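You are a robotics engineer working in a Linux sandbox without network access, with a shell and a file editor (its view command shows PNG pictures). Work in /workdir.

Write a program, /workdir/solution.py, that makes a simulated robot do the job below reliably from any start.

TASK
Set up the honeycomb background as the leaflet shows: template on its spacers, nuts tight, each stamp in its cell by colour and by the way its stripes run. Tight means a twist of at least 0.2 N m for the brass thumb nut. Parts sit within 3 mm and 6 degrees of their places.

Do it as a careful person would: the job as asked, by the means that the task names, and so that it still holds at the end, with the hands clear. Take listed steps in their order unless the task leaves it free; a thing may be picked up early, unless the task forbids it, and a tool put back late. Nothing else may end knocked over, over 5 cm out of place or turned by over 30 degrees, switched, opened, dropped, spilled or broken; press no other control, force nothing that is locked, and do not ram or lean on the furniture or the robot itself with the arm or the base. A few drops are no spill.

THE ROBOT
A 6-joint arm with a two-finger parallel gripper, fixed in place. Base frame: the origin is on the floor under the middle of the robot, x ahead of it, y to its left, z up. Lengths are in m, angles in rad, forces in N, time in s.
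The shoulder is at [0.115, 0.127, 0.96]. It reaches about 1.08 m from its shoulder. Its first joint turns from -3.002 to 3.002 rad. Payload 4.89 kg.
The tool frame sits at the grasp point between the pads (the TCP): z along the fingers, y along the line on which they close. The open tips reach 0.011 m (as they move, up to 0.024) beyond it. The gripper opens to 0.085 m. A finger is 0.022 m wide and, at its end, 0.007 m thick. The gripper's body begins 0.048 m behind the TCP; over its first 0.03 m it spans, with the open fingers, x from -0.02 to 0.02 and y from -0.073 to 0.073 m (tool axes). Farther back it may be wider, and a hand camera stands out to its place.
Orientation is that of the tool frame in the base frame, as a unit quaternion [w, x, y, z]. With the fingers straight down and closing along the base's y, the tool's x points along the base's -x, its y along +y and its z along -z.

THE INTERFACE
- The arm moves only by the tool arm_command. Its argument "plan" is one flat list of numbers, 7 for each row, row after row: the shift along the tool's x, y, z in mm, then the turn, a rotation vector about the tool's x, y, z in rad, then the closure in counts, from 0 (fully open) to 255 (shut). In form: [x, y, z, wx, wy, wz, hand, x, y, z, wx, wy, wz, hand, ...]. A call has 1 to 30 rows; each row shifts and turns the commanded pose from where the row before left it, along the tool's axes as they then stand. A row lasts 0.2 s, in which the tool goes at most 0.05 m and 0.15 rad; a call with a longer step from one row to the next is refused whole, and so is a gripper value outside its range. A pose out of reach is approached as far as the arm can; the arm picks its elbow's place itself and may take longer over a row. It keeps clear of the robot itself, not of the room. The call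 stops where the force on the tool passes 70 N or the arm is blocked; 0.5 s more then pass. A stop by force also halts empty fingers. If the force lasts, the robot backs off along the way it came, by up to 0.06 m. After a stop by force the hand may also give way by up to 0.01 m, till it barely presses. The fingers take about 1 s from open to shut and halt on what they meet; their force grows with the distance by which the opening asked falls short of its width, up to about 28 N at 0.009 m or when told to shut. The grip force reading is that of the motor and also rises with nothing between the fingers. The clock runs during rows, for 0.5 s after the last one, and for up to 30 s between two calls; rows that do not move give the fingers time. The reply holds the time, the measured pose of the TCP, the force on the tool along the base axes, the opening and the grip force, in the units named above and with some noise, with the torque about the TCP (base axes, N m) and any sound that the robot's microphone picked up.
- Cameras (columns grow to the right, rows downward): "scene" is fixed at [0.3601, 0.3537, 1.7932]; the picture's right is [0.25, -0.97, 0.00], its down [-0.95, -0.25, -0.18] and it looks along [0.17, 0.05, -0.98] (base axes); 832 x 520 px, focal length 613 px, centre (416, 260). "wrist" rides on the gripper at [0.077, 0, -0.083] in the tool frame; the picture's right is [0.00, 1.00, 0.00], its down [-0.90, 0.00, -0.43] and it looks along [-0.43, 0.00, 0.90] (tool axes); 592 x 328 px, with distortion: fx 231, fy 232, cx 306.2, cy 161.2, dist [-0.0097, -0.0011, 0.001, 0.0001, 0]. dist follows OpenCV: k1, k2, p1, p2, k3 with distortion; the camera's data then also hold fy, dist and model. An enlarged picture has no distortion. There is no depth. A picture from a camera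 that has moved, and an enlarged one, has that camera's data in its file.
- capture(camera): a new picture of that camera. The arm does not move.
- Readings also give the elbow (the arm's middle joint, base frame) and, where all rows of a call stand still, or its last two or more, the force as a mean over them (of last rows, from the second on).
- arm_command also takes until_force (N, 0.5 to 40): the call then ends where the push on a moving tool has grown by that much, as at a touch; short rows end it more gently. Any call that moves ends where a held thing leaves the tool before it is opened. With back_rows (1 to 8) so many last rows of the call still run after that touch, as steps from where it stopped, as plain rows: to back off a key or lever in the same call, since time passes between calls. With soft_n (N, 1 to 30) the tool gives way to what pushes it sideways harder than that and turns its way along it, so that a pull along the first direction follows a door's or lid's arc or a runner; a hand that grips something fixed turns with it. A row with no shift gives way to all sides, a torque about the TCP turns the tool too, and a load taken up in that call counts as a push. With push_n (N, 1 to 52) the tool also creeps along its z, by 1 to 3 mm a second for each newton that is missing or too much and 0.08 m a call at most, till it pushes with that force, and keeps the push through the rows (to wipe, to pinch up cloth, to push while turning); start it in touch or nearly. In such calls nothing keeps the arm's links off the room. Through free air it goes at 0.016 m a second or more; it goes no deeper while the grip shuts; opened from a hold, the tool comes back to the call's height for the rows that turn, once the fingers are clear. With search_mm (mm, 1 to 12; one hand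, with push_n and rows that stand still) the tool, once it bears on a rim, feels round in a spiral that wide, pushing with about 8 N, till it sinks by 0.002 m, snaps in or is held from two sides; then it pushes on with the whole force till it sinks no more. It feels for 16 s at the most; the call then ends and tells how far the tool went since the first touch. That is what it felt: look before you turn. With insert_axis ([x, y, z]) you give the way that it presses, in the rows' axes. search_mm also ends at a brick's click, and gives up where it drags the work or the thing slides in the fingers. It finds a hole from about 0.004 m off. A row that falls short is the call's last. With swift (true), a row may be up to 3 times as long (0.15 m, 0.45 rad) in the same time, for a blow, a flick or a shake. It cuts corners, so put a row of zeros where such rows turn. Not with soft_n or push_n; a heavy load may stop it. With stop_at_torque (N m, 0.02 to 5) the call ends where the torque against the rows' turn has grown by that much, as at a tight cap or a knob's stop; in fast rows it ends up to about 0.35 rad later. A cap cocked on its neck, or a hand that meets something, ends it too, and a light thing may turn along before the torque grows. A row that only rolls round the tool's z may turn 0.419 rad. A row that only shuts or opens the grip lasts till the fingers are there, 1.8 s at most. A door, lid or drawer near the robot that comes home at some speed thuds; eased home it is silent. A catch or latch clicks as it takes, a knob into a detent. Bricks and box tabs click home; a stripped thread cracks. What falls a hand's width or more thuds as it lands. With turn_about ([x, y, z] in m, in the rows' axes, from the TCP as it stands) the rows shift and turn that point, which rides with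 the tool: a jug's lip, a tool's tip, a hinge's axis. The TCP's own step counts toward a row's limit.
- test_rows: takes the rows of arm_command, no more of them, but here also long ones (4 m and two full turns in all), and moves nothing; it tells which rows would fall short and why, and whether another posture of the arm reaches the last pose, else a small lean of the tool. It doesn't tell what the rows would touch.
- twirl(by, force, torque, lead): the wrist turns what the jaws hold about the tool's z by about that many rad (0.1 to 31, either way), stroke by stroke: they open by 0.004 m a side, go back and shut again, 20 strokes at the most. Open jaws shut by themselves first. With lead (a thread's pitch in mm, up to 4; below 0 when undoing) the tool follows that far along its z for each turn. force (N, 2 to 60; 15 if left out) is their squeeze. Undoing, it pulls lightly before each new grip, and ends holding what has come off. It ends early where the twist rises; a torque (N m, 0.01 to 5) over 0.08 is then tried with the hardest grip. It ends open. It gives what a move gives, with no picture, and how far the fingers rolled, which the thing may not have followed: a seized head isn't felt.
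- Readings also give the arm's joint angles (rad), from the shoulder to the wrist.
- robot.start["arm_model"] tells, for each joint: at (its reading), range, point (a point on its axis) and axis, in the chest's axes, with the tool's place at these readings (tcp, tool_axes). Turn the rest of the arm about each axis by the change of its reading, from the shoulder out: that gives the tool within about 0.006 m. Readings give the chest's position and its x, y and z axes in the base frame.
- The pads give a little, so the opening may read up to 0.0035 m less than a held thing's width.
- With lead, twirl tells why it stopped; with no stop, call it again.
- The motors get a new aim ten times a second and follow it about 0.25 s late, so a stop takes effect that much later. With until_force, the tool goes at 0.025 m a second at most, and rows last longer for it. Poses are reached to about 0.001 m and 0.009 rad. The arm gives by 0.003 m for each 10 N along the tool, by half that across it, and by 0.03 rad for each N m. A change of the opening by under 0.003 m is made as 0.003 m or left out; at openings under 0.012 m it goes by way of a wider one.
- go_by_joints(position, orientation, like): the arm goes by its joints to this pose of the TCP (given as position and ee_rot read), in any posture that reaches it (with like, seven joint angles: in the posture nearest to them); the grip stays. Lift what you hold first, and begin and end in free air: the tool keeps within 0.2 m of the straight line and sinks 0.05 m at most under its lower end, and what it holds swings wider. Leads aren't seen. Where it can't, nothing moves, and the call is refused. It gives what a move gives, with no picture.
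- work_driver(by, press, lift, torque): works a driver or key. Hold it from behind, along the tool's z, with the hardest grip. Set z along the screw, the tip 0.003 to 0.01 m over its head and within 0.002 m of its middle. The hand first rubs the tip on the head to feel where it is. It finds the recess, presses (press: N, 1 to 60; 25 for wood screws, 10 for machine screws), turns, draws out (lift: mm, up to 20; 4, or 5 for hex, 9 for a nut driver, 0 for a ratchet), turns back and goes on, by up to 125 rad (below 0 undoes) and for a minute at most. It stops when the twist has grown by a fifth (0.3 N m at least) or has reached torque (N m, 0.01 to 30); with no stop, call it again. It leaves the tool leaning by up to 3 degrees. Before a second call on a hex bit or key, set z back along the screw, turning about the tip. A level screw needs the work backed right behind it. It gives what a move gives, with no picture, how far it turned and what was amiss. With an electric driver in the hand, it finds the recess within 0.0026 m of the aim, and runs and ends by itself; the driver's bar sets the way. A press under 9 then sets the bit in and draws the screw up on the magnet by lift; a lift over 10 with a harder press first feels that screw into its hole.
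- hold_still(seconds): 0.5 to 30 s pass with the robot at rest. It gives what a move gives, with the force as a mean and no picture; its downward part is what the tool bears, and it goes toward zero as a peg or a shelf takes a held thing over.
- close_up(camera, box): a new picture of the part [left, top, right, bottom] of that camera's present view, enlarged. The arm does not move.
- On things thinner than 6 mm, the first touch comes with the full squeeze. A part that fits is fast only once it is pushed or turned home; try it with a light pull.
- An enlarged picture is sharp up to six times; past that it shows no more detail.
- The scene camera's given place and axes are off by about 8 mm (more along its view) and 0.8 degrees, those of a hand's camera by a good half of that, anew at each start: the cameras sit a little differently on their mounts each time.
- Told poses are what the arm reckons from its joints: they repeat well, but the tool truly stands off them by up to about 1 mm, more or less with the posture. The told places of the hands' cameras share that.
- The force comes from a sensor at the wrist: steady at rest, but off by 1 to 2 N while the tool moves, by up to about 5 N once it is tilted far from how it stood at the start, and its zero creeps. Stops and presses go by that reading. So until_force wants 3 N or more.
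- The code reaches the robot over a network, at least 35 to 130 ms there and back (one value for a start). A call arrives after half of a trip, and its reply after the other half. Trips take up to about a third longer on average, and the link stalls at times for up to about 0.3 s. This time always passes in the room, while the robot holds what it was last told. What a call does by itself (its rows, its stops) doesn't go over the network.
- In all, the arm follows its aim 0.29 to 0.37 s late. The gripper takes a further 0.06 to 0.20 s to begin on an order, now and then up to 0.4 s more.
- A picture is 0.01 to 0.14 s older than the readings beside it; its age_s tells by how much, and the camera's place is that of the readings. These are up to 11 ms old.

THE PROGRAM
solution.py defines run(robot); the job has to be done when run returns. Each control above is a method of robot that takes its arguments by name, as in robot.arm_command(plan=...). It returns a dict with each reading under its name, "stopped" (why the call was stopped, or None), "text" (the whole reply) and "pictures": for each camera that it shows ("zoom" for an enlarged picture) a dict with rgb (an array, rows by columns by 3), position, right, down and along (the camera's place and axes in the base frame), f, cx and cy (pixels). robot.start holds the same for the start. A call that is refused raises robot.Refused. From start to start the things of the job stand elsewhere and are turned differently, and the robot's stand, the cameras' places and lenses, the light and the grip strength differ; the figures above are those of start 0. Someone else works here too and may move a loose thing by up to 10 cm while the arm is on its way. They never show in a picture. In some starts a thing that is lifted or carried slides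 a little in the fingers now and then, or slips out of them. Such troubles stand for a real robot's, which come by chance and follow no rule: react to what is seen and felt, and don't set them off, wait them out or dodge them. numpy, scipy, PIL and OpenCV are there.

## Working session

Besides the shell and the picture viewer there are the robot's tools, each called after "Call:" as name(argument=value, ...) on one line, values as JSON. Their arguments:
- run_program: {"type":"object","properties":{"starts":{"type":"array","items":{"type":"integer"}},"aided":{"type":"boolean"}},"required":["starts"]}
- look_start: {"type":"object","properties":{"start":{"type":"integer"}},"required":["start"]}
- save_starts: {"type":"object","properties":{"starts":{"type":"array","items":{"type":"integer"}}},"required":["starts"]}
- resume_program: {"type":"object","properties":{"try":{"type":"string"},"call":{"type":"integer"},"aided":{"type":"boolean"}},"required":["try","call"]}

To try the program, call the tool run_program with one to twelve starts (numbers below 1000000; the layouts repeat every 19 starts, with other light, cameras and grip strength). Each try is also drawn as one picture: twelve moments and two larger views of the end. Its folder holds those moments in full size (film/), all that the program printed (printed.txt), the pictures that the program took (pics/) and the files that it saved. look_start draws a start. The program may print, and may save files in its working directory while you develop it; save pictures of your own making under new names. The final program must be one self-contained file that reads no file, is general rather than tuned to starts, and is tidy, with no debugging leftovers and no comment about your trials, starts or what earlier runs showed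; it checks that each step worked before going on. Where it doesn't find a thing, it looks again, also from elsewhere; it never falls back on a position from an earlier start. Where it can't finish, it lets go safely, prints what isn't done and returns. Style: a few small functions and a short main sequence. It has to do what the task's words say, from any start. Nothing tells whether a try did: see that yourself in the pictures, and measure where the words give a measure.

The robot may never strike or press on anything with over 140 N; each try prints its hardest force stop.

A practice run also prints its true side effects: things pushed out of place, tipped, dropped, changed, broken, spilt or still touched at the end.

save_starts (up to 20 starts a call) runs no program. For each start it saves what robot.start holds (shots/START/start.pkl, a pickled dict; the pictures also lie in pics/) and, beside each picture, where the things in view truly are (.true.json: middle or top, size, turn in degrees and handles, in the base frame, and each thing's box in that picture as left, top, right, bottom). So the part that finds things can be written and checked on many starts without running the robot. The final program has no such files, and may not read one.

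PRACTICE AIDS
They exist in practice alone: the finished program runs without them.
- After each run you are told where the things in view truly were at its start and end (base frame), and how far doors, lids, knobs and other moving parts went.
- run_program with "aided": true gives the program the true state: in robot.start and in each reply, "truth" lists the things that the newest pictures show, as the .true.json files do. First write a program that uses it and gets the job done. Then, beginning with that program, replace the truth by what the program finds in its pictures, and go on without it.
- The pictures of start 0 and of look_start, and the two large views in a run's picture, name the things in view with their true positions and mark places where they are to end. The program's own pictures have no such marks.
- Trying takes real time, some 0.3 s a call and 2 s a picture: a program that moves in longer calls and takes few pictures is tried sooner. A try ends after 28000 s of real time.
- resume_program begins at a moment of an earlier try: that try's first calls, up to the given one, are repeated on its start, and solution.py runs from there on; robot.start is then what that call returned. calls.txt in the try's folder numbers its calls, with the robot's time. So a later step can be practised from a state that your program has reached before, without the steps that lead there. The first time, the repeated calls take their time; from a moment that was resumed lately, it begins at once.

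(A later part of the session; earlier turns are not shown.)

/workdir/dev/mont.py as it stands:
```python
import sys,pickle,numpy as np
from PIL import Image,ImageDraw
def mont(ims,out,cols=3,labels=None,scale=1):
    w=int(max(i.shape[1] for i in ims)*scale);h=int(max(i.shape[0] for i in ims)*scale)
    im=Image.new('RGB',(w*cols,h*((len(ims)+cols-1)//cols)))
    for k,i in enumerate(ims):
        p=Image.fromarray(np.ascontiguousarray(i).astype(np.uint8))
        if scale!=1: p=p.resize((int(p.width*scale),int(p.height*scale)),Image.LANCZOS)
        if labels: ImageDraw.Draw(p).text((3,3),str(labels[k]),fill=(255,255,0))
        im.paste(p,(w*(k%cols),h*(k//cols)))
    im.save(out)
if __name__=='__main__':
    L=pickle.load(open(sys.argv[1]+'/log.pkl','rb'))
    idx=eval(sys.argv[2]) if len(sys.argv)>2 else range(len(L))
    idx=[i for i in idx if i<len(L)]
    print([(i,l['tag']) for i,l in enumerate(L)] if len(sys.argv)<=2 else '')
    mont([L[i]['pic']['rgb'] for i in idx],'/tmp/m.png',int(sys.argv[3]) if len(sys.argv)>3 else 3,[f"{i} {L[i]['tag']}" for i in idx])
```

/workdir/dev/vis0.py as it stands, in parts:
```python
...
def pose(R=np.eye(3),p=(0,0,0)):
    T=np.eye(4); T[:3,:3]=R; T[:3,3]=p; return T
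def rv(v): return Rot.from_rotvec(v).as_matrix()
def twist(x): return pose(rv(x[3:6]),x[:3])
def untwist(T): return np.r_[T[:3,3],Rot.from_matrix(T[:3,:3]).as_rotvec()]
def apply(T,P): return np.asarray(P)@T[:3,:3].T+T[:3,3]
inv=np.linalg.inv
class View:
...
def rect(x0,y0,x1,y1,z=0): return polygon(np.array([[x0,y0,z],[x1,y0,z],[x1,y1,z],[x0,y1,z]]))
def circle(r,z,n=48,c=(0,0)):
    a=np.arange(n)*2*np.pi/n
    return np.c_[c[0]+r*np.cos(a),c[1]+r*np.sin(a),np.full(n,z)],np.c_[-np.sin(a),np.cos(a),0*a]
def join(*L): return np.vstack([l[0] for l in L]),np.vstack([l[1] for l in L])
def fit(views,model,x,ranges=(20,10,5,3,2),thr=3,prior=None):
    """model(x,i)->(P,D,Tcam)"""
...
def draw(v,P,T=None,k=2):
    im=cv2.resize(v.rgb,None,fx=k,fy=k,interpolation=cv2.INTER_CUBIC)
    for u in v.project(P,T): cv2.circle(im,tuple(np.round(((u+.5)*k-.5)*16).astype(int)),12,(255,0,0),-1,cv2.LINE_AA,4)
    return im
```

View /tmp/m.png

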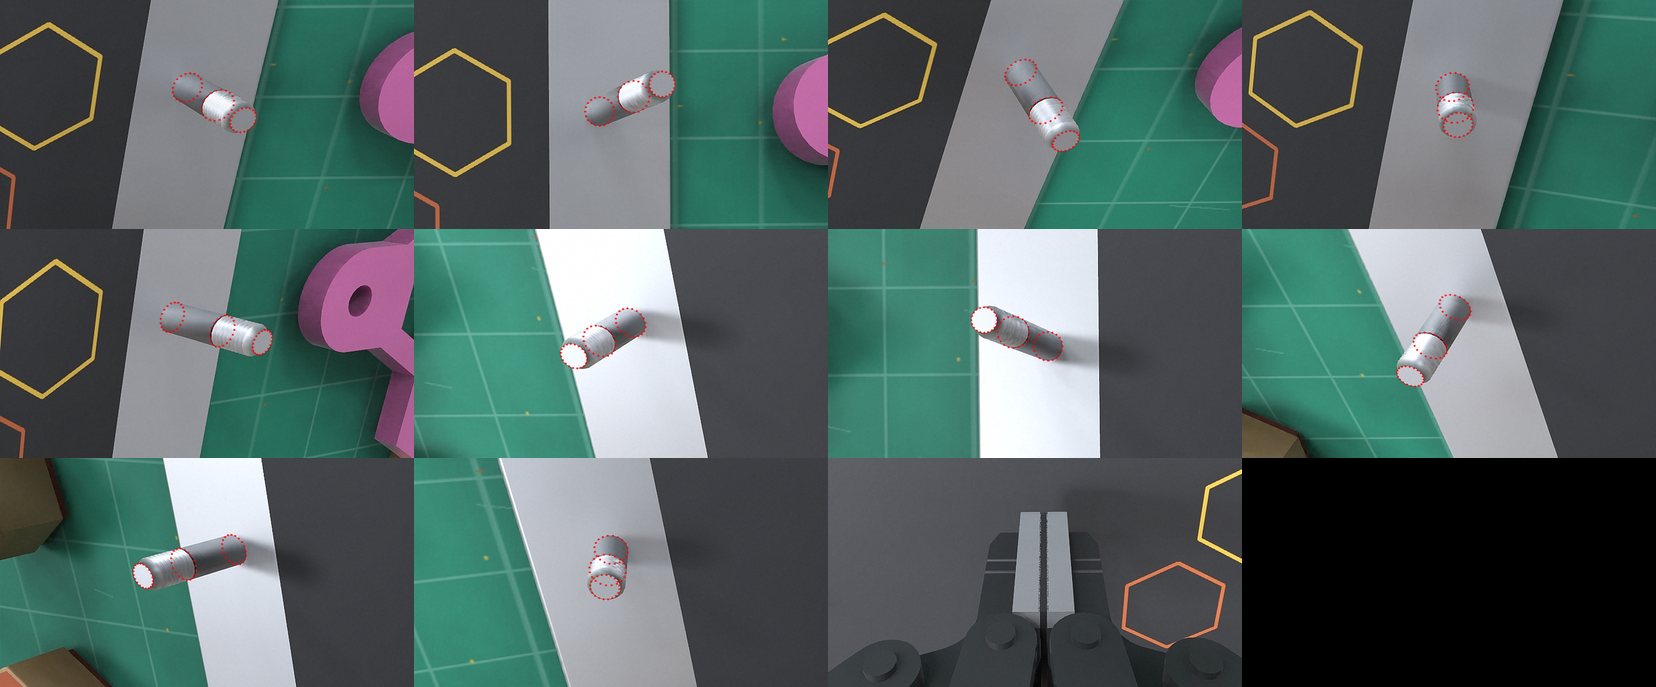

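```bash
cd /workdir; cat > dev/lib1.py <<'EOF'
np.set_printoptions(precision=2,suppress=True,linewidth=170)
_f=None
def log(*a):
    global _f
    if _f is None: _f=open('log.txt','w')
    print(*a,file=_f,flush=True)
def down(yaw,pitch=0,roll=0):
    return rv([0,0,yaw])@np.diag([-1.,1,-1])@rv([0,pitch,0])@rv([roll,0,0])
def counts(w): return float(np.clip(round((.0852-w)/.0003335),0,255))
class Arm:
    def __init__(s,robot):
        s.robot=robot; s.r=robot.start; s.hand=0; s.log=[]; s.M=np.eye(4)
        R=Rot.from_matrix(np.array(s.r['arm_model']['tool_axes']).T).as_matrix()
        s.aim=pose(R,s.r['position']); s.mount=inv(s.aim)@View(s.r['pictures']['wrist']).told
        log('mount',untwist(s.mount)*1000)
    @property
    def T(s):
        w,x,y,z=s.r['ee_rot']; return pose(Rot.from_quat([x,y,z,w]).as_matrix(),s.r['position'])
    def rows(s,A,B,step=.045,turn=.14):
        w=Rot.from_matrix(A[:3,:3].T@B[:3,:3]).as_rotvec(); d=B[:3,3]-A[:3,3]
        n=int(max(1,np.ceil(np.linalg.norm(d)/step),np.ceil(np.linalg.norm(w)/turn)))
        return [[*(1000*(A[:3,:3]@rv(w*i/n)).T@d/n),*(w/n),s.hand] for i in range(n)]
    def cmd(s,rows,**k):
        s.r=s.robot.arm_command(plan=[float(v) for r in rows for v in r],**k); return s.r
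    def extra(s): return [l for l in s.r['text'].split('\n') if not l.startswith(('clock','position','ee_rot','contact_f','wrist_t','grip_w','finger_f','joint','elbow','chest','truth'))]
    def go(s,*goals,step=.045,turn=.14,rest=0,**k):
        rows=[];A=s.aim
        for B in goals: rows+=s.rows(A,B,step,turn); A=B
        rows+=[[0,0,0,0,0,0,s.hand]]*rest
        s.aim=B
        for i in range(0,len(rows),30):
            s.cmd(rows[i:i+30],**k)
            if s.r['stopped']: s.aim=s.T; break
        log('go',k,'err',untwist(inv(B)@s.T)*1000,s.r['stopped'],'F',s.r['contact_force'],'w',s.r['grip_width'],'t',s.r['clock'],s.extra())
        return s.r
    def grip(s,w):
        s.hand=counts(w); s.cmd([[0,0,0,0,0,0,s.hand]]); log('grip',w,s.r['grip_width'],s.r['finger_force'],s.r['contact_force'],s.r['clock'],s.extra()); return s.r['grip_width']
    def zoom(s,box=(0,0,592,328),tag='',cam='wrist'):
        r=s.robot.close_up(camera=cam,box=[int(v) for v in box]); p=r['pictures']['zoom']
        s.log.append(dict(tag=tag,pic=p,M=s.M,r={k:v for k,v in s.r.items() if k!='pictures'},truth=r.get('truth'))); s.truth=r.get('truth'); return View(p,s.M)
    def zoom_at(s,P,size,tag=''):
        q=apply(inv(s.T@s.mount@s.M),P); z=q[2]; u=306+231*q[0]/z; v=161+232*q[1]/z; h=max(231*size/z/2,27.4); w=h*592/328
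        u=np.clip(u,w,592-w) if w<296 else 296; v=np.clip(v,h,328-h) if h<164 else 164
        return s.zoom([max(u-w,0),max(v-h,0),min(u+w,592),min(v+h,328)],tag)
    def save(s): pickle.dump(s.log,open('log.pkl','wb'))
def things(r,name): return [t for t in r['truth'] if name in t['name']]
PAPER=rect(-.086,-.068,.086,.068)
def calibrate(a,PL):
    Y=np.pi/4; V=[]; C=PL[:3,3]
    for yaw,pitch,roll,d in ((0,.45,0,.13),(0,-.3,0,.13),(-1.4,0,0,.15),(0,0,.4,.13),(0,0,-.4,.13),(1.4,0,0,.15),(0,0,0,.09)):
        R=down(Y+yaw,pitch,roll); a.go(pose(R,C-R@[0.02,0,d]),rest=2); V.append(a.zoom_at(C,.23,'plate'))
    def m(x,i):
        T=PL@twist(np.r_[x[6:9],0,0,x[9]])
        return apply(T,PAPER[0]),PAPER[1]@T[:3,:3].T,V[i].told@twist(x[:6])
    x,e=fit(V,m,np.zeros(10),ranges=(14,14,8,5,3,2),thr=6)
    log('cal',x*1000,e); a.M=twist(x[:6])
    return PL@twist(np.r_[x[6:9],0,0,x[9]])
def shift(T,*d): return pose(T[:3,:3],T[:3,3]+np.array(d))
def up(T,z): return shift(T,0,0,z)
EOF
cat > dev/p3.py <<'EOF'
def run(robot):
    a=Arm(robot)
    try: job(a,robot)
    finally: a.save()
def job(a,robot):
    tp=np.array(things(robot.start,'template')[0]['centre'])
    PL0=pose(rv([0,0,-np.pi/4]),[tp[0]+.1874,tp[1]-.1874,.760])
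    PL=calibrate(a,PL0); off=PL[:3,3]-PL0[:3,3]; log('off',off*1000)
    pickle.dump(PL,open('PL.pkl','wb'))
    Y=np.arctan2(PL[1,0],PL[0,0])+np.pi/2
    def P(t): return np.array(t['centre'])+off
    for name,size in (('templ',.17),('gold',.075),('nut',.045),('spacer',.04)):
        C=P(things(robot.start,name)[0])
        for yaw,pitch in ((0,0),(0,.45),(1.2,-.3)):
            R=down(Y+yaw,pitch); a.go(pose(R,C-R@[0,0,.11 if name=='templ' else .08]),rest=1); a.zoom_at(C,size,name)
    for t,sx in zip(things(robot.start,'spacer'),(-1,1)):
        G=pose(down(Y),P(t)+[0,0,-.005+.0253]); a.hand=counts(.036)
        a.go(up(a.aim,.03),up(G,.07),up(G,.02)); a.go(G,step=.004,until_force=6); a.grip(0); a.go(up(G,.07),rest=1)
        a.zoom_at(apply(a.T,[0,0,.018]),.04,'held')
        S=pose(down(Y),apply(PL,[sx*.1,0,.0253])); a.go(up(S,.07),up(S,.036),rest=1)
        a.zoom_at(apply(a.T,[0,0,.028]),.05,'over')
        a.go(up(S,.022),step=.0021,rest=2); a.go(S,step=.004,rest=2); a.grip(.032); a.go(up(S,.07)); a.zoom_at(apply(PL,[sx*.1,0,.01]),.06,'done')
    t=things(robot.start,'templ')[0]
    G=pose(down(Y),P(t)+[0,0,-.007+.024]); a.hand=counts(.018)
    a.go(up(G,.08),up(G,.02)); a.go(G,step=.004,until_force=6); a.zoom_at(P(t),.06,'pre'); a.grip(0); a.go(up(G,.06),rest=1)
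    a.zoom_at(apply(a.T,[0,0,.018]),.17,'held');a.zoom_at(apply(a.T,[0,0,.018]),.06,'held')
    S=pose(down(Y),apply(PL,[0,0,.010-.003+.024])); a.go(up(S,.05),up(S,.025),rest=1)
    for sx in (-1,1): a.zoom_at(apply(PL,[sx*.1,0,.035]),.05,'over')
    a.go(up(S,.014),step=.0021,rest=2); a.go(S,step=.004,rest=2); a.grip(.016); a.go(up(S,.08)); a.zoom_at(apply(PL,[0,0,.018]),.17,'done')
    for t,sx in zip(things(robot.start,'nut'),(-1,1)):
        G=pose(down(Y),P(t)+[0,0,-.008+.005+.0235]); a.hand=counts(.042)
        a.go(up(G,.08),up(G,.02)); a.go(G,step=.004,until_force=6); a.grip(0); a.go(up(G,.07),rest=1)
        a.zoom_at(apply(a.T,[0,0,.018]),.04,'held')
        S=pose(down(Y),apply(PL,[sx*.1,0,.031+.005+.0235])); a.go(up(S,.04),up(S,.005),rest=1)
        a.zoom_at(apply(a.T,[0,0,.028]),.05,'over')
        for k in range(4):
            a.go(up(S,-.00125*(k+1)),rest=3)
            if a.r['contact_force'][2]>3: break
        a.zoom_at(apply(a.T,[0,0,.028]),.05,'on')
        for k in range(4):
            a.r=robot.twirl(by=20,torque=.3,lead=1.25); log('twirl',untwist(inv(S)@a.T)*1000,a.r['stopped'],a.r['contact_force'],a.r['wrist_torque'],a.r['grip_width'],a.r['clock'],a.extra())
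            a.aim=a.T; a.zoom_at(apply(a.T,[0,0,.028]),.05,'twirl')
            if 'tight' in a.r['text'] or 'twist' in a.r['text'] and 'rose' in a.r['text']: break
        a.hand=counts(.04); a.go(up(a.aim,.06)); a.go(up(S,.06))
    a.zoom_at(apply(PL,[0,0,.018]),.17,'done')
EOF
cat dev/vis0.py dev/lib1.py dev/p3.py > solution.py
```

```text
(no output)
```

Call:
run_program(starts=[2], aided=true)

```text
start 2: the program ran to its end; ended at 471 s after 118 calls; force stops 0; side effects: none; picture: runs/007_start2/film.png
truly, at the start (base frame, m): honeycomb template middle [0.346, 0.651, 0.761], turned -45.0 degrees; white spacer middle [0.177, 0.566, 0.754], turned -175.0 degrees; white spacer middle [0.232, 0.525, 0.754], turned 138.0 degrees; gold hexagon stamp middle [0.661, 0.322, 0.774], turned -40.0 degrees; copper hexagon stamp middle [0.711, 0.371, 0.774], turned -54.0 degrees; striped hexagon stamp middle [0.633, 0.202, 0.774], turned 78.0 degrees; copper hexagon stamp middle [0.714, 0.269, 0.774], turned -33.0 degrees; gold hexagon stamp middle [0.764, 0.318, 0.774], turned -49.0 degrees; gold hexagon stamp middle [0.735, 0.115, 0.774], turned 88.0 degrees; copper hexagon stamp middle [0.749, 0.213, 0.774], turned 6.0 degrees; striped hexagon stamp middle [0.817, 0.265, 0.774], turned -45.0 degrees; copper hexagon stamp middle [0.532, 0.239, 0.774], turned 3.0 degrees; gold hexagon stamp middle [0.612, 0.272, 0.774], turned -49.0 degrees; brass thumb nut middle [0.281, 0.452, 0.757], turned 104.0 degrees; brass thumb nut middle [0.35, 0.431, 0.757], turned 132.0 degrees
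truly, at the end (base frame, m): honeycomb template middle [0.534, 0.462, 0.774], turned -45.0 degrees; gold hexagon stamp middle [0.661, 0.322, 0.774], turned -40.0 degrees; copper hexagon stamp middle [0.711, 0.371, 0.774], turned -54.0 degrees; striped hexagon stamp middle [0.633, 0.201, 0.774], turned 78.0 degrees; copper hexagon stamp middle [0.714, 0.269, 0.774], turned -33.0 degrees; gold hexagon stamp middle [0.764, 0.318, 0.774], turned -49.0 degrees; gold hexagon stamp middle [0.735, 0.114, 0.774], turned 88.0 degrees; copper hexagon stamp middle [0.749, 0.213, 0.774], turned 6.0 degrees; striped hexagon stamp middle [0.817, 0.265, 0.774], turned -45.0 degrees; copper hexagon stamp middle [0.532, 0.239, 0.774], turned 3.0 degrees; gold hexagon stamp middle [0.612, 0.272, 0.774], turned -49.0 degrees; brass thumb nut middle [0.463, 0.534, 0.786], turned 85.0 degrees; brass thumb nut middle [0.605, 0.392, 0.786], turned 95.0 degrees; stamp platform middle [0.534, 0.463, 0.77], turned -45.0 degrees; green project board middle [0.502, 0.431, 0.748], turned -45.0 degrees; honeycomb leaflet middle [0.718, 0.659, 0.873], turned -51.0 degrees
```

```bash
cd /workdir; d=$(ls -d runs/* | tail -1); echo $d; cut -c1-420 $d/log.txt;  python3 dev/mont.py $d
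```

```text
runs/007_start2
mount [  76.96   -0.2   -82.83 -346.33 -348.36 1541.16]
go {} err [ 0.12  0.28  0.13 -0.03  2.05  2.28] None F [0.0, -0.1, -0.6] w 0.0851 t 3.3 ['mean force: [-0.23, 0.43, -0.67]']
go {} err [ 0.43  0.49 -0.02  0.42 -4.18  2.91] None F [-0.4, 0.2, 0.4] w 0.0851 t 5.6 ['mean force: [-0.73, 0.14, 0.59]']
go {} err [ 0.48 -0.42 -0.1  -1.91  0.6  -5.25] None F [-0.2, -0.3, -0.3] w 0.0851 t 9.0 ['mean force: [-0.59, -0.34, -0.2]']
go {} err [ 0.06  0.15 -0.02 -1.14 -1.14 -3.8 ] None F [-0.2, 1.2, 0.6] w 0.0851 t 12.4 ['mean force: [0.06, 0.9, 0.33]']
go {} err [-0.01 -0.5   0.26 -4.29  2.53  0.26] None F [-0.9, -0.1, 0.0] w 0.0851 t 14.9 ['mean force: [-0.56, -0.17, 0.23]']
go {} err [ 0.26  0.39  0.1   0.86 -2.7  -0.28] None F [0.6, 0.4, 0.0] w 0.0851 t 18.2 ['mean force: [0.45, -0.04, 0.01]']
go {} err [-0.22 -0.57 -0.3  -0.77  1.85 -3.11] None F [-0.9, -0.1, -0.4] w 0.0851 t 21.4 ['mean force: [-0.45, -0.26, -0.41]']
cal [  0.9    1.07   5.17 -11.07   2.48   5.47   0.25  -0.02  -0.05   2.13] 0.11903275022549442
off [ 0.16 -0.19 -0.05]
go {} err [ 0.62  0.18  0.65 -0.77  1.85 -0.97] None F [-0.3, -0.2, -0.5] w 0.0851 t 23.7 []
go {} err [ 0.42 -0.21  0.98 -0.91 -4.95 -2.26] None F [-0.1, 0.5, -1.2] w 0.0851 t 25.5 []
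go {} err [ 0.04  0.5  -0.19  1.97  1.56 -1.35] None F [0.0, 0.2, 0.6] w 0.0851 t 28.4 []
go {} err [ 0.06 -0.67  0.15  3.38 -2.93 -0.97] None F [-0.6, 0.0, 0.3] w 0.0851 t 31.4 []
go {} err [-0.15 -0.18 -0.53  1.19  0.15 -1.78] None F [0.4, -0.6, -0.8] w 0.0851 t 33.1 []
go {} err [-0.17 -0.64 -0.39  1.31 -0.19  1.55] None F [-0.5, -0.2, 0.1] w 0.0851 t 36.1 []
go {} err [-0.16 -0.18  0.25  5.54  2.3  -0.97] None F [-0.1, -0.1, -0.7] w 0.0851 t 39.1 []
go {} err [ 0.02 -0.61  0.43  0.62  2.36 -2.7 ] None F [-0.2, -0.1, -1.0] w 0.0851 t 40.9 []
go {} err [ 0.26 -0.07 -0.    0.48 -0.01 -3.93] None F [0.0, -0.8, 1.2] w 0.0851 t 43.9 []
go {} err [ 0.27 -0.18  1.05  4.46 -0.31 -2.82] None F [0.2, -0.5, -0.8] w 0.0851 t 46.6 []
go {} err [-0.07 -1.03  0.95  2.17  1.24  2.24] None F [0.1, -0.5, -0.6] w 0.0851 t 48.4 []
go {} err [ 0.75  0.18  0.48  1.56  1.65 -4.09] None F [-1.2, -0.1, 0.4] w 0.0851 t 51.4 []
go {} err [-0.23 -0.53  1.05  3.38 -2.93  1.64] None F [0.1, -0.1, -0.1] w 0.0356 t 54.5 []
go {'until_force': 6} err [-0.02 -0.46  0.85  4.46 -0.31  1.64] None F [-1.2, 0.0, 0.8] w 0.0356 t 56.4 []
grip 0 0.02 34.9 [-0.6, -0.7, 0.7] 57.7 ['mean force: [-0.84, -0.46, 0.88]']
go {} err [-0.09 -0.67  0.75  4.46 -0.31  1.64] None F [-0.8, 0.2, 0.2] w 0.02 t 59.0 []
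go {} err [-0.23 -1.04 -0.75  3.38 -2.93  1.64] None F [-0.2, 0.5, 0.3] w 0.02 t 61.5 []
go {} err [-0.23 -0.34 -0.75  3.38 -2.93  1.64] None F [-0.1, -0.8, 0.1] w 0.02 t 64.1 ['mean force: [-0.1, -0.77, 0.2]']
go {} err [-0.58 -0.55 -0.05  3.38 -2.93  1.64] None F [0.2, 1.4, -0.2] w 0.0196 t 66.4 ['mean force: [-1.4, -0.08, 8.36]']
grip 0.032 0.0311 0.0 [0.2, -0.6, -0.2] 67.7 ['mean force: [0.23, -0.28, -0.4]']
go {} err [ 0.34 -0.48 -0.05  3.38 -2.93  1.64] None F [-0.8, -0.8, -0.3] w 0.0311 t 68.8 []
go {} err [-0.02 -0.74 -0.15  3.38 -2.93  1.64] None F [-0.6, -0.2, 0.4] w 0.0353 t 71.3 []
go {'until_force': 6} err [-0.3  -0.89  0.05  3.38 -2.93  1.64] None F [-0.5, -0.2, 0.3] w 0.0353 t 73.2 []
grip 0 0.02 35.3 [-0.3, -0.4, 0.5] 74.5 ['mean force: [-0.21, -0.41, 0.61]']
go {} err [-0.02 -0.6  -0.15  3.38 -2.93  1.64] None F [-0.3, 0.0, 0.4] w 0.02 t 75.8 []
go {} err [ 0.06 -1.58 -1.15  3.38 -2.93  1.64] None F [0.1, 0.1, 0.2] w 0.02 t 78.9 []
go {} err [-0.16 -0.8  -1.65  3.38 -2.93  1.64] None F [0.0, 0.2, 0.8] w 0.02 t 81.5 ['mean force: [-0.12, 0.29, 0.74]']
go {} err [ -1.43  -0.94 -12.15  -0.62  -8.93  -0.97] None F [-4.2, 0.1, 24.0] w 0.02 t 83.8 ['mean force: [-4.34, 0.17, 24.13]']
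grip 0.032 0.0317 0.1 [0.6, -1.0, -0.8] 85.7 ['mean force: [0.62, -0.75, -0.43]']
go {} err [-0.15 -1.37 -1.05  5.54  2.3   1.64] None F [-0.2, -0.5, -0.2] w 0.0317 t 86.8 []
go {} err [-0.3  -0.46 -0.05  0.77 -1.85  1.64] None F [-0.2, -0.2, 0.3] w 0.0176 t 89.7 []
go {'until_force': 6} err [-0.3  -0.89  0.15  0.77 -1.85  1.64] None F [-0.2, 0.4, -0.3] w 0.0176 t 91.6 []
grip 0 0.0059 34.5 [-0.3, 0.3, 0.1] 93.0 ['mean force: [-0.24, 0.44, 0.03]']
go {} err [-0.3  -1.03 -0.15  0.77 -1.85  1.64] None F [-0.4, -0.7, -1.0] w 0.0059 t 94.3 []
go {} err [-0.51 -1.38 -1.35  0.77 -1.85  1.64] None F [-0.1, -0.2, 0.1] w 0.0059 t 96.7 []
go {} err [-0.51 -0.96 -1.05  0.77 -1.85  1.64] None F [-0.2, 0.0, -1.0] w 0.0059 t 99.1 ['mean force: [0.09, 0.04, -0.81]']
go {} err [-0.37 -0.67 -0.65  0.77 -1.85  1.64] None F [-0.5, 0.0, -0.6] w 0.0059 t 101.0 ['mean force: [-0.44, 0.01, -0.49]']
grip 0.016 0.016 0.1 [-0.3, 0.2, 0.1] 102.3 ['mean force: [-0.46, 0.05, 0.04]']
go {} err [-0.23 -0.67 -1.65  1.53 -3.69  1.64] None F [-0.4, -0.1, 0.1] w 0.016 t 103.4 []
go {} err [ 0.2  -0.96 -0.05  0.77 -1.85  1.64] None F [0.3, -0.1, 0.1] w 0.0419 t 105.8 []
go {'until_force': 6} err [-0.01 -1.31 -0.35  0.77 -1.85  1.64] None F [-0.1, 0.1, 0.1] w 0.0419 t 107.6 []
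grip 0 0.0272 34.8 [0.0, -0.3, 0.2] 109.1 ['mean force: [-0.05, -0.11, 0.23]']
go {} err [ 0.06 -0.96 -0.85  0.77 -1.85  1.64] None F [-0.1, -1.4, -1.0] w 0.0272 t 110.4 []
go {} err [-0.09 -1.04 -0.85  0.77 -1.85  1.64] None F [-0.4, -0.1, 0.0] w 0.0272 t 112.7 []
go {} err [-0.65 -0.62 -0.9   0.77 -1.85  1.64] None F [-0.3, 0.6, 1.2] w 0.0272 t 114.3 ['mean force: [-0.25, 0.21, 0.93]']
go {} err [-0.37 -0.34 -0.65  0.77 -1.85  1.64] None F [-2.1, 0.3, -1.1] w 0.0272 t 115.8 ['mean force: [-1.52, 0.4, 0.16]']
go {} err [-0.3  -0.55 -1.2  -1.08 -2.62 -0.97] None F [-2.3, 2.5, 0.5] w 0.0272 t 117.2 ['mean force: [-2.47, 2.54, 0.25]']
go {} err [ 0.12 -0.41 -0.75 -1.08 -2.62 -0.97] None F [-1.6, 2.6, 0.5] w 0.0272 t 118.7 ['mean force: [-1.53, 2.06, 0.28]']
twirl [  -0.16   -0.26    8.95   -3.54    1.46 2613.71] None [0.2, 0.0, -0.4] [-0.01, 0.06, 0.0] 0.0412 185.1 ['mean force: [0.13, -0.2, -0.27]', 'fingers rolled: 18.326', 'strokes: 7']
twirl [  -0.37    0.09   11.65   -2.61   -1.08 2784.17] None [0.7, -0.5, 0.3] [0.08, 0.12, 0.0] 0.0409 249.3 ['mean force: [0.64, -0.4, 0.2]', 'fingers rolled: 15.882', 'strokes: 6']
twirl [  -0.37    0.09   11.75    3.42   -2.96 -502.27] the twist at the wrist rose to the torque asked for [0.2, 0.6, 0.3] [-0.08, 0.06, 0.01] 0.0412 285.0 ['mean force: [0.31, 0.64, -0.01]', 'fingers rolled: 3.979', 'strokes: 4', 'stopped: the twist at the wrist rose to the torque asked for']
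go {} err [ 0.25  0.14 -0.3   1.2  -1.6   0.  ] None F [-0.4, 0.1, -0.7] w 0.0412 t 286.2 []
go {} err [-0.02 -0.12  0.55  0.31  4.46  1.64] None F [-0.2, 0.1, 0.2] w 0.0412 t 287.7 []
go {} err [ 0.2  -0.25  0.35 -0.77  1.85  1.64] None F [0.5, -0.5, -0.6] w 0.0412 t 289.6 []
go {'until_force': 6} err [ 0.05 -0.11 -0.15 -0.77  1.85  1.64] None F [-0.2, 0.1, -0.1] w 0.0412 t 291.4 []
grip 0 0.0272 34.6 [-0.5, 0.3, 0.0] 292.7 ['mean force: [-0.35, 0.15, -0.04]']
go {} err [ 0.41 -0.18  0.05 -0.77  1.85  1.64] None F [-0.5, -0.5, -1.2] w 0.0272 t 294.1 []
go {} err [ 0.41 -0.38  0.05 -0.77  1.85  1.64] None F [-0.2, -0.1, -0.4] w 0.0272 t 296.4 []
go {} err [ 0.34 -0.16 -0.6  -0.77  1.85  1.64] None F [0.2, -0.7, -1.0] w 0.0272 t 298.0 ['mean force: [0.11, -0.54, -0.98]']
go {} err [ 0.2  -0.16 -0.35 -0.77  1.85  1.64] None F [0.0, -0.6, -1.1] w 0.0272 t 299.5 ['mean force: [0.17, -0.76, -0.68]']
go {} err [ 0.2  -0.16 -0.6  -0.77  1.85  1.64] None F [0.5, -0.4, -0.2] w 0.0272 t 300.9 ['mean force: [0.28, -0.69, -0.35]']
go {} err [-0.02 -0.09 -0.55 -0.77  1.85  1.64] None F [0.0, -0.8, -0.9] w 0.0272 t 302.4 ['mean force: [-0.14, -0.63, -0.94]']
twirl [   0.13   -0.38    6.95   -8.46   12.6  2966.93] None [-0.2, -1.0, 0.4] [0.14, -0.01, 0.02] 0.0412 367.9 ['mean force: [-0.01, -0.94, 0.33]', 'fingers rolled: 18.675', 'strokes: 7']
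twirl [   0.62    0.54    8.95   -8.04  -19.47 2968.67] None [0.7, -0.6, 0.7] [0.08, 0.13, 0.01] 0.0412 431.2 ['mean force: [0.84, -0.37, 0.51]', 'fingers rolled: 15.708', 'strokes: 6']
twirl [  0.06  -0.16   9.45   7.27 -12.26 421.38] the twist at the wrist rose to the torque asked for [0.1, -0.2, -1.1] [0.04, 0.03, 0.02] 0.0416 468.5 ['mean force: [0.02, -0.3, -1.02]', 'fingers rolled: 4.346', 'strokes: 4', 'stopped: the twist at the wrist rose to the torque asked for']
go {} err [ 0.41  0.05 -0.21 -1.6  -2.33  0.02] None F [-0.2, -0.5, -1.4] w 0.0416 t 469.7 []
go {} err [ 0.55  0.33 -0.45  1.85  0.77 -0.97] None F [0.4, -0.8, -0.1] w 0.0416 t 471.2 []
[(0, 'plate'), (1, 'plate'), (2, 'plate'), (3, 'plate'), (4, 'plate'), (5, 'plate'), (6, 'plate'), (7, 'templ'), (8, 'templ'), (9, 'templ'), (10, 'gold'), (11, 'gold'), (12, 'gold'), (13, 'nut'), (14, 'nut'), (15, 'nut'), (16, 'spacer'), (17, 'spacer'), (18, 'spacer'), (19, 'held'), (20, 'over'), (21, 'done'), (22, 'held'), (23, 'over'), (24, 'done'), (25, 'pre'), (26, 'held'), (27, 'held'), (28, 'over'), (29, 'over'), (30, 'done'), (31, 'held'), (32, 'over'), (33, 'on'), (34, 'twirl'), (35, 'twirl'), (36, 'twirl'), (37, 'held'), (38, 'over'), (39, 'on'), (40, 'twirl'), (41, 'twirl'), (42, 'twirl'), (43, 'done')]
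```

```bash
cd /workdir; d=runs/007_start2; ls -l --time-style=full-iso $d/pics | awk '{print $7,$9}' | grep png | sed -n '1,60p' | cut -c1-8,19- | tr '\n' ' '; python3 dev/mont.py $d '[19,20,21,23,24,25,26,27,28,29,30,31,33,34,36,43]' 4; python3 -c "
from PIL import Image
im=Image.open('/tmp/m.png'); im.resize((im.width*3//4,im.height*3//4),Image.LANCZOS).save('/tmp/m.png')"
```

```text
00:00:00 000_scene.png 00:00:00 000_wrist.png 00:00:00 002_zoom.png 00:00:00 005_zoom.png 00:00:00 007_zoom.png 00:00:00 010_zoom.png 00:00:00 012_zoom.png 00:00:00 015_zoom.png 00:00:00 017_zoom.png 00:00:00 020_zoom.png 00:00:00 022_zoom.png 00:00:00 024_zoom.png 00:00:00 027_zoom.png 00:00:00 029_zoom.png 00:00:00 031_zoom.png 00:00:00 034_zoom.png 00:00:00 036_zoom.png 00:00:00 038_zoom.png 00:00:00 041_zoom.png 00:00:00 043_zoom.png 00:00:00 045_zoom.png 00:00:00 051_zoom.png 00:00:00 054_zoom.png 00:00:00 060_zoom.png 00:00:00 066_zoom.png 00:00:00 069_zoom.png 00:00:00 075_zoom.png 00:00:00 079_zoom.png 00:00:00 082_zoom.png 00:00:00 083_zoom.png 00:00:00 086_zoom.png 00:00:00 087_zoom.png 00:00:00 093_zoom.png 00:00:00 099_zoom.png 00:00:00 101_zoom.png 00:00:00 107_zoom.png 00:00:00 110_zoom.png 00:00:00 113_zoom.png 00:00:00 116_zoom.png 00:00:00 123_zoom.png 00:00:00 125_zoom.png 00:00:00 131_zoom.png 00:00:00 134_zoom.png 00:00:00 137_zoom.png 00:00:00 140_zoom.png 00:00:00 143_zoom.png 
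```

View /tmp/m.png

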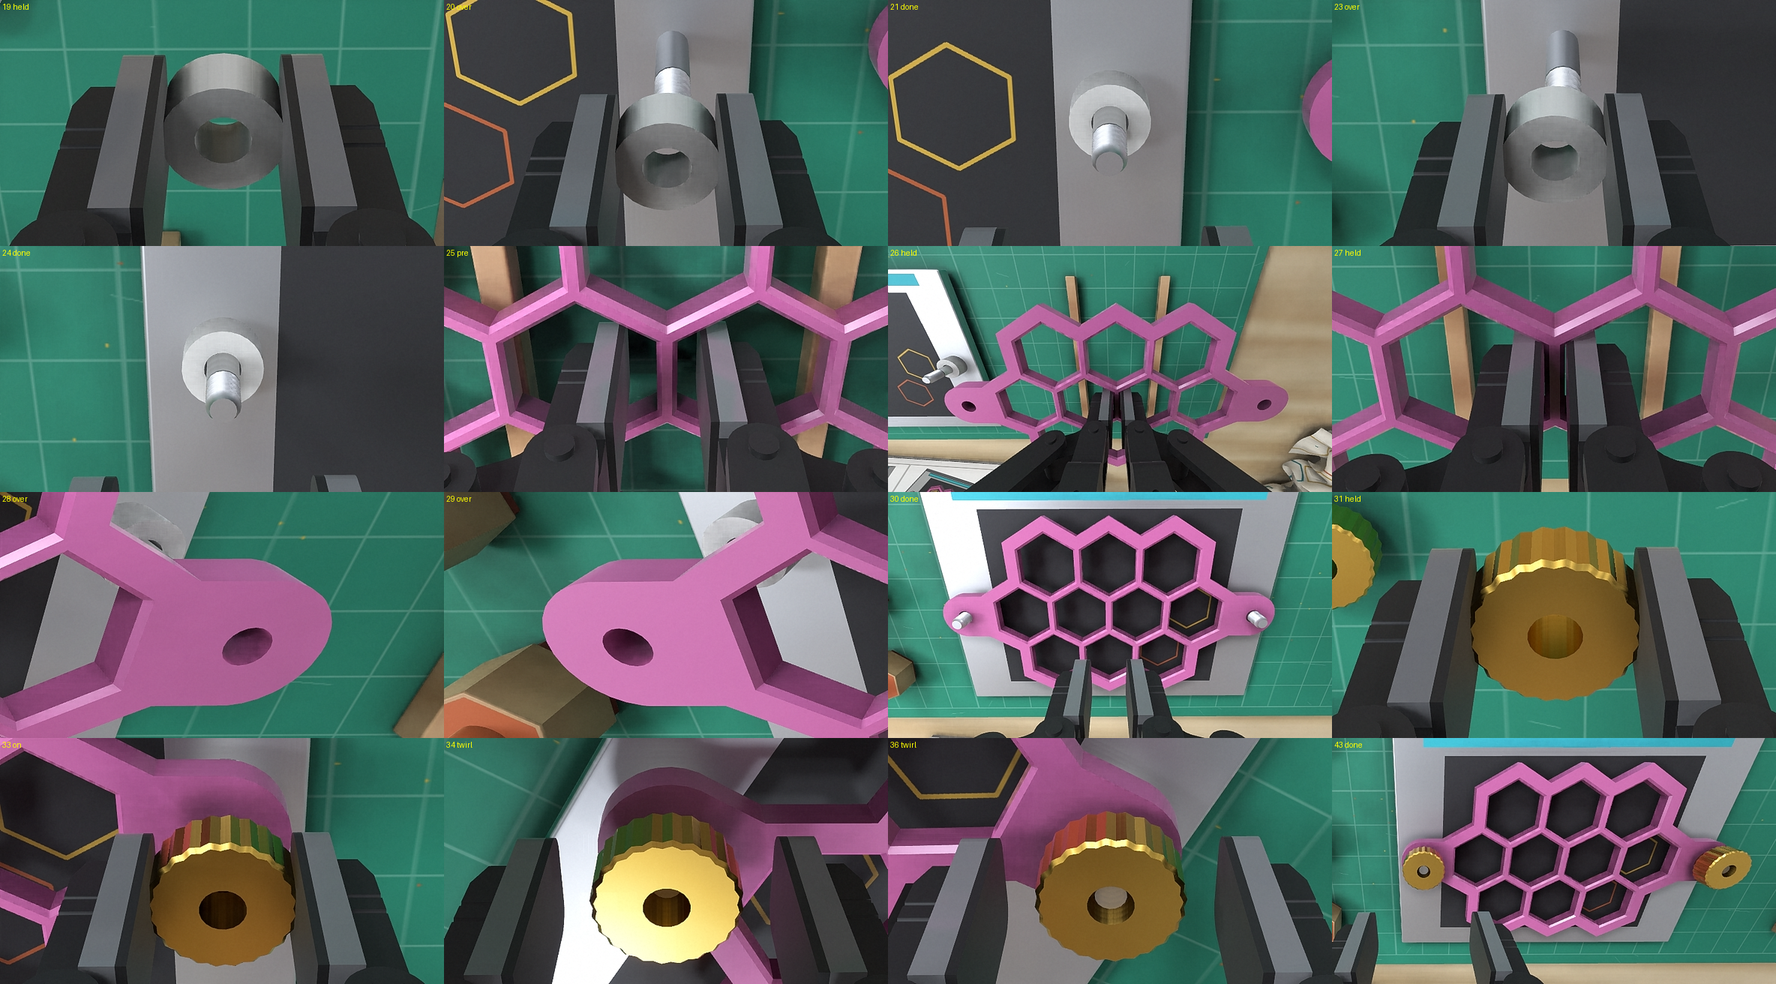

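```bash
cd /workdir; cat > dev/dims.py <<'EOF'
import sys; sys.path.insert(0,'dev')
from vis0 import *; from mont import mont
np.set_printoptions(precision=2,suppress=True,linewidth=150)
L=pickle.load(open('runs/007_start2/log.pkl','rb')); PL=pickle.load(open('runs/007_start2/PL.pkl','rb'))
def views(tag): return [View(l['pic'],l['M']) for l in L if l['tag']==tag]
def hexa(af,z,c=(0,0),n=6):
    a=np.pi/6+np.arange(6)*np.pi/3; C=np.c_[c[0]+af/3**.5*np.cos(a),c[1]+af/3**.5*np.sin(a),np.full(6,z)]
    t=np.linspace(.15,.85,n)[None,:,None]; E=np.roll(C,-1,0)-C
    return (C[:,None]+t*E[:,None]).reshape(-1,3),np.repeat(E/np.linalg.norm(E,axis=1)[:,None],n,0)
def cells(p): return [((i-(n-1)/2)*p,j*p*3**.5/2) for j,n in ((1,3),(0,4),(-1,3)) for i in range(n)]
def W(T,m): return apply(T,m[0]),m[1]@T[:3,:3].T
ims=[]
V=views('templ'); T0=pose(rv([0,0,-np.pi/4]),[.346,.651,.765])
def m(x,i):
    T=T0@twist(np.r_[x[:3],0,0,x[3]]); return *W(T,join(circle(x[4],0,24,(x[5],0)),circle(x[4],0,24,(-x[5],0)),*[hexa(x[6],0,c) for c in cells(x[7])])),None
x,e=fit(V,m,[0,0,0,0,.0045,.1,.0375,.04],(3,2,2,1.5),3); print('templ',x*1000,e)
ims+=[draw(v,m(x,0)[0],None,3)[150:850,200:1400] for v in V[:1]]
V=views('gold'); T0=pose(rv([0,0,np.radians(-40)]),[.661,.322,.749])
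def m(x,i):
    T=T0@twist(np.r_[x[:2],0,0,0,x[2]]); h=hexa(x[3],x[4]); c=apply(inv(T),V[i].T[:3,3]); n=np.c_[h[1][:,1],-h[1][:,0]]
    b=hexa(x[7],x[8]); k=(np.c_[hexa(.03,0)[1][:,1],-hexa(.03,0)[1][:,0]]@(T0[:2,:2].T@(V[i].T[:2,3]-T0[:2,3])))>.03
    return *W(T,join(h,circle(x[5],x[6]),(b[0][k],b[1][k]))),None
x,e=fit(V,m,[0,0,0,.032,.024,.008,.049,.034,0],(10,6,4,3,2),3); print('stamp',x*1000,e)
ims+=[draw(v,m(x,i)[0],None,3)[100:900,400:1400] for i,v in enumerate(V)]
for tag,c,g in (('nut',[.281,.452,.749],[.0132,.004,.016]),('spacer',[.177,.566,.749],[.01,.0045,.01])):
  V=views(tag); T0=pose(p=c)
  def m(x,i):
    T=T0@twist(np.r_[x[:2],0,0,0,0]); return *W(T,join(circle(x[2],x[4]),circle(x[3],x[4]))),None
  x,e=fit(V,m,[0,0]+g,(10,6,4,3,2),3); print(tag,x*1000,e)
  ims+=[draw(v,m(x,i)[0],None,3)[100:900,400:1400] for i,v in enumerate(V[:1])]
mont(ims,'/tmp/m.png',3,scale=.5)
EOF
python3 dev/dims.py
```

```text
templ [  0.25  -0.32  -1.33   2.22   4.48 100.98  35.18  40.1 ] 0.17693947929839832
stamp [ 0.06 -0.19  4.38 33.86 24.01  7.44 48.87 33.88  3.48] 0.2616357251269683
nut [-0.76 -0.01 13.72  4.32 15.8 ] 1.1737688959560408
spacer [ 0.13  0.34 10.02  4.51 10.09] 0.24733592291237688
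```

View /tmp/m.png

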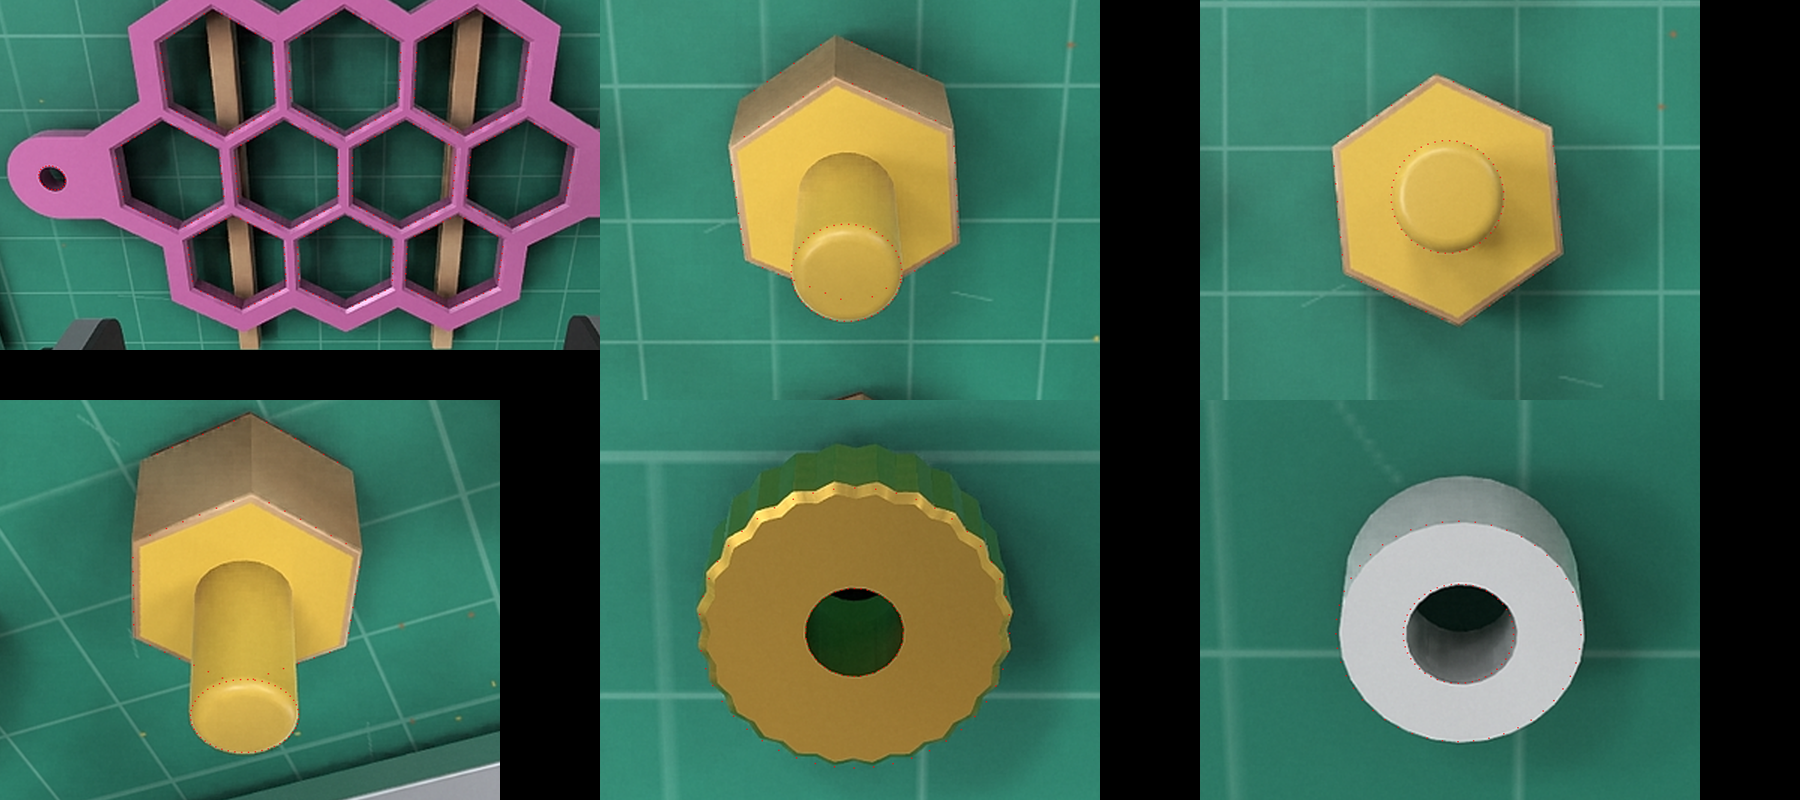

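```bash
cd /workdir
cat > dev/p4.py <<'EOF'
def run(robot):
    a=Arm(robot); rng=np.random.default_rng(0); out=[]
    G=pose(down(np.pi/4),[.55,.5,.88])
    def rec(tag):
        p=robot.close_up(camera='wrist',box=[0,0,60,33])['pictures']['zoom']
        out.append((tag,a.aim.copy(),View(p).told,a.r['position'],a.r['ee_rot']))
    for k in range(24):
        T=pose(down(np.pi/4+rng.uniform(-.3,.3)),G[:3,3]+rng.uniform(-1,1,3)*[.1,.1,.03])
        mode=k%4
        if mode==0: a.go(T)
        if mode==1: a.go(up(T,.003),T)
        if mode==2: a.go(up(T,.010),T)
        if mode==3: a.go(up(T,.0055)); a.go(T)
        rec(mode)
    pickle.dump((out,a.mount),open('mv.pkl','wb'))
EOF
cat dev/vis0.py dev/lib1.py dev/p4.py > solution.py
```

```text
(no output)
```

Call:
run_program(starts=[2,21])

```text
start 2: the program ran to its end; ended at 46 s after 54 calls; force stops 0; side effects: none; picture: runs/008_start2/film.png
truly, at the start (base frame, m): honeycomb template middle [0.346, 0.651, 0.761], turned -45.0 degrees; white spacer middle [0.177, 0.566, 0.754], turned -175.0 degrees; white spacer middle [0.232, 0.525, 0.754], turned 138.0 degrees; gold hexagon stamp middle [0.661, 0.322, 0.774], turned -40.0 degrees; copper hexagon stamp middle [0.711, 0.371, 0.774], turned -54.0 degrees; striped hexagon stamp middle [0.633, 0.202, 0.774], turned 78.0 degrees; copper hexagon stamp middle [0.714, 0.269, 0.774], turned -33.0 degrees; gold hexagon stamp middle [0.764, 0.318, 0.774], turned -49.0 degrees; gold hexagon stamp middle [0.735, 0.115, 0.774], turned 88.0 degrees; copper hexagon stamp middle [0.749, 0.213, 0.774], turned 6.0 degrees; striped hexagon stamp middle [0.817, 0.265, 0.774], turned -45.0 degrees; copper hexagon stamp middle [0.532, 0.239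, 0.774], turned 3.0 degrees; gold hexagon stamp middle [0.612, 0.272, 0.774], turned -49.0 degrees; brass thumb nut middle [0.281, 0.452, 0.757], turned 104.0 degrees; brass thumb nut middle [0.35, 0.431, 0.757], turned 132.0 degrees
truly, at the end (base frame, m): honeycomb template middle [0.346, 0.651, 0.761], turned -45.0 degrees; white spacer middle [0.177, 0.566, 0.754], turned -175.0 degrees; white spacer middle [0.232, 0.525, 0.754], turned 138.0 degrees; gold hexagon stamp middle [0.661, 0.322, 0.774], turned -40.0 degrees; copper hexagon stamp middle [0.711, 0.371, 0.774], turned -54.0 degrees; striped hexagon stamp middle [0.633, 0.202, 0.774], turned 78.0 degrees; copper hexagon stamp middle [0.714, 0.269, 0.774], turned -33.0 degrees; gold hexagon stamp middle [0.764, 0.318, 0.774], turned -49.0 degrees; gold hexagon stamp middle [0.735, 0.115, 0.774], turned 88.0 degrees; copper hexagon stamp middle [0.749, 0.213, 0.774], turned 6.0 degrees; striped hexagon stamp middle [0.817, 0.265, 0.774], turned -45.0 degrees; brass thumb nut middle [0.35, 0.431, 0.757], turned 132.0 degrees; honeycomb leaflet middle [0.718, 0.659, 0.873], turned -51.0 degrees; stamp platform middle [0.534, 0.463, 0.77], turned -45.0 degrees; green project board middle [0.502, 0.431, 0.748], turned -45.0 degrees

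start 21: the program ran to its end; ended at 45 s after 54 calls; force stops 0; side effects: none; picture: runs/008_start21/film.png
truly, at the start (base frame, m): honeycomb template middle [0.346, 0.651, 0.761], turned -45.0 degrees; white spacer middle [0.177, 0.566, 0.754], turned -175.0 degrees; white spacer middle [0.232, 0.525, 0.754], turned 138.0 degrees; gold hexagon stamp middle [0.661, 0.322, 0.774], turned -40.0 degrees; copper hexagon stamp middle [0.711, 0.371, 0.774], turned -54.0 degrees; striped hexagon stamp middle [0.633, 0.202, 0.774], turned 78.0 degrees; copper hexagon stamp middle [0.714, 0.269, 0.774], turned -33.0 degrees; gold hexagon stamp middle [0.764, 0.318, 0.774], turned -49.0 degrees; gold hexagon stamp middle [0.735, 0.115, 0.774], turned 88.0 degrees; copper hexagon stamp middle [0.749, 0.213, 0.774], turned 6.0 degrees; striped hexagon stamp middle [0.817, 0.265, 0.774], turned -45.0 degrees; copper hexagon stamp middle [0.532, 0.239, 0.774], turned 3.0 degrees; gold hexagon stamp middle [0.612, 0.272, 0.774], turned -49.0 degrees; brass thumb nut middle [0.281, 0.452, 0.757], turned 104.0 degrees; brass thumb nut middle [0.35, 0.431, 0.757], turned 132.0 degrees; green project board middle [0.502, 0.431, 0.748], turned -45.0 degrees
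truly, at the end (base frame, m): honeycomb template middle [0.346, 0.651, 0.761], turned -45.0 degrees; white spacer middle [0.177, 0.566, 0.754], turned -175.0 degrees; white spacer middle [0.232, 0.525, 0.754], turned 138.0 degrees; gold hexagon stamp middle [0.661, 0.322, 0.774], turned -40.0 degrees; copper hexagon stamp middle [0.711, 0.371, 0.774], turned -54.0 degrees; gold hexagon stamp middle [0.764, 0.318, 0.774], turned -49.0 degrees; gold hexagon stamp middle [0.735, 0.115, 0.774], turned 88.0 degrees; striped hexagon stamp middle [0.817, 0.265, 0.774], turned -45.0 degrees; copper hexagon stamp middle [0.532, 0.239, 0.774], turned 3.0 degrees; gold hexagon stamp middle [0.612, 0.272, 0.774], turned -49.0 degrees; brass thumb nut middle [0.281, 0.452, 0.757], turned 104.0 degrees; brass thumb nut middle [0.35, 0.431, 0.757], turned 132.0 degrees; honeycomb leaflet middle [0.718, 0.659, 0.873], turned -51.0 degrees; stamp platform middle [0.534, 0.463, 0.77], turned -45.0 degrees; green project board middle [0.502, 0.431, 0.748], turned -45.0 degrees
```

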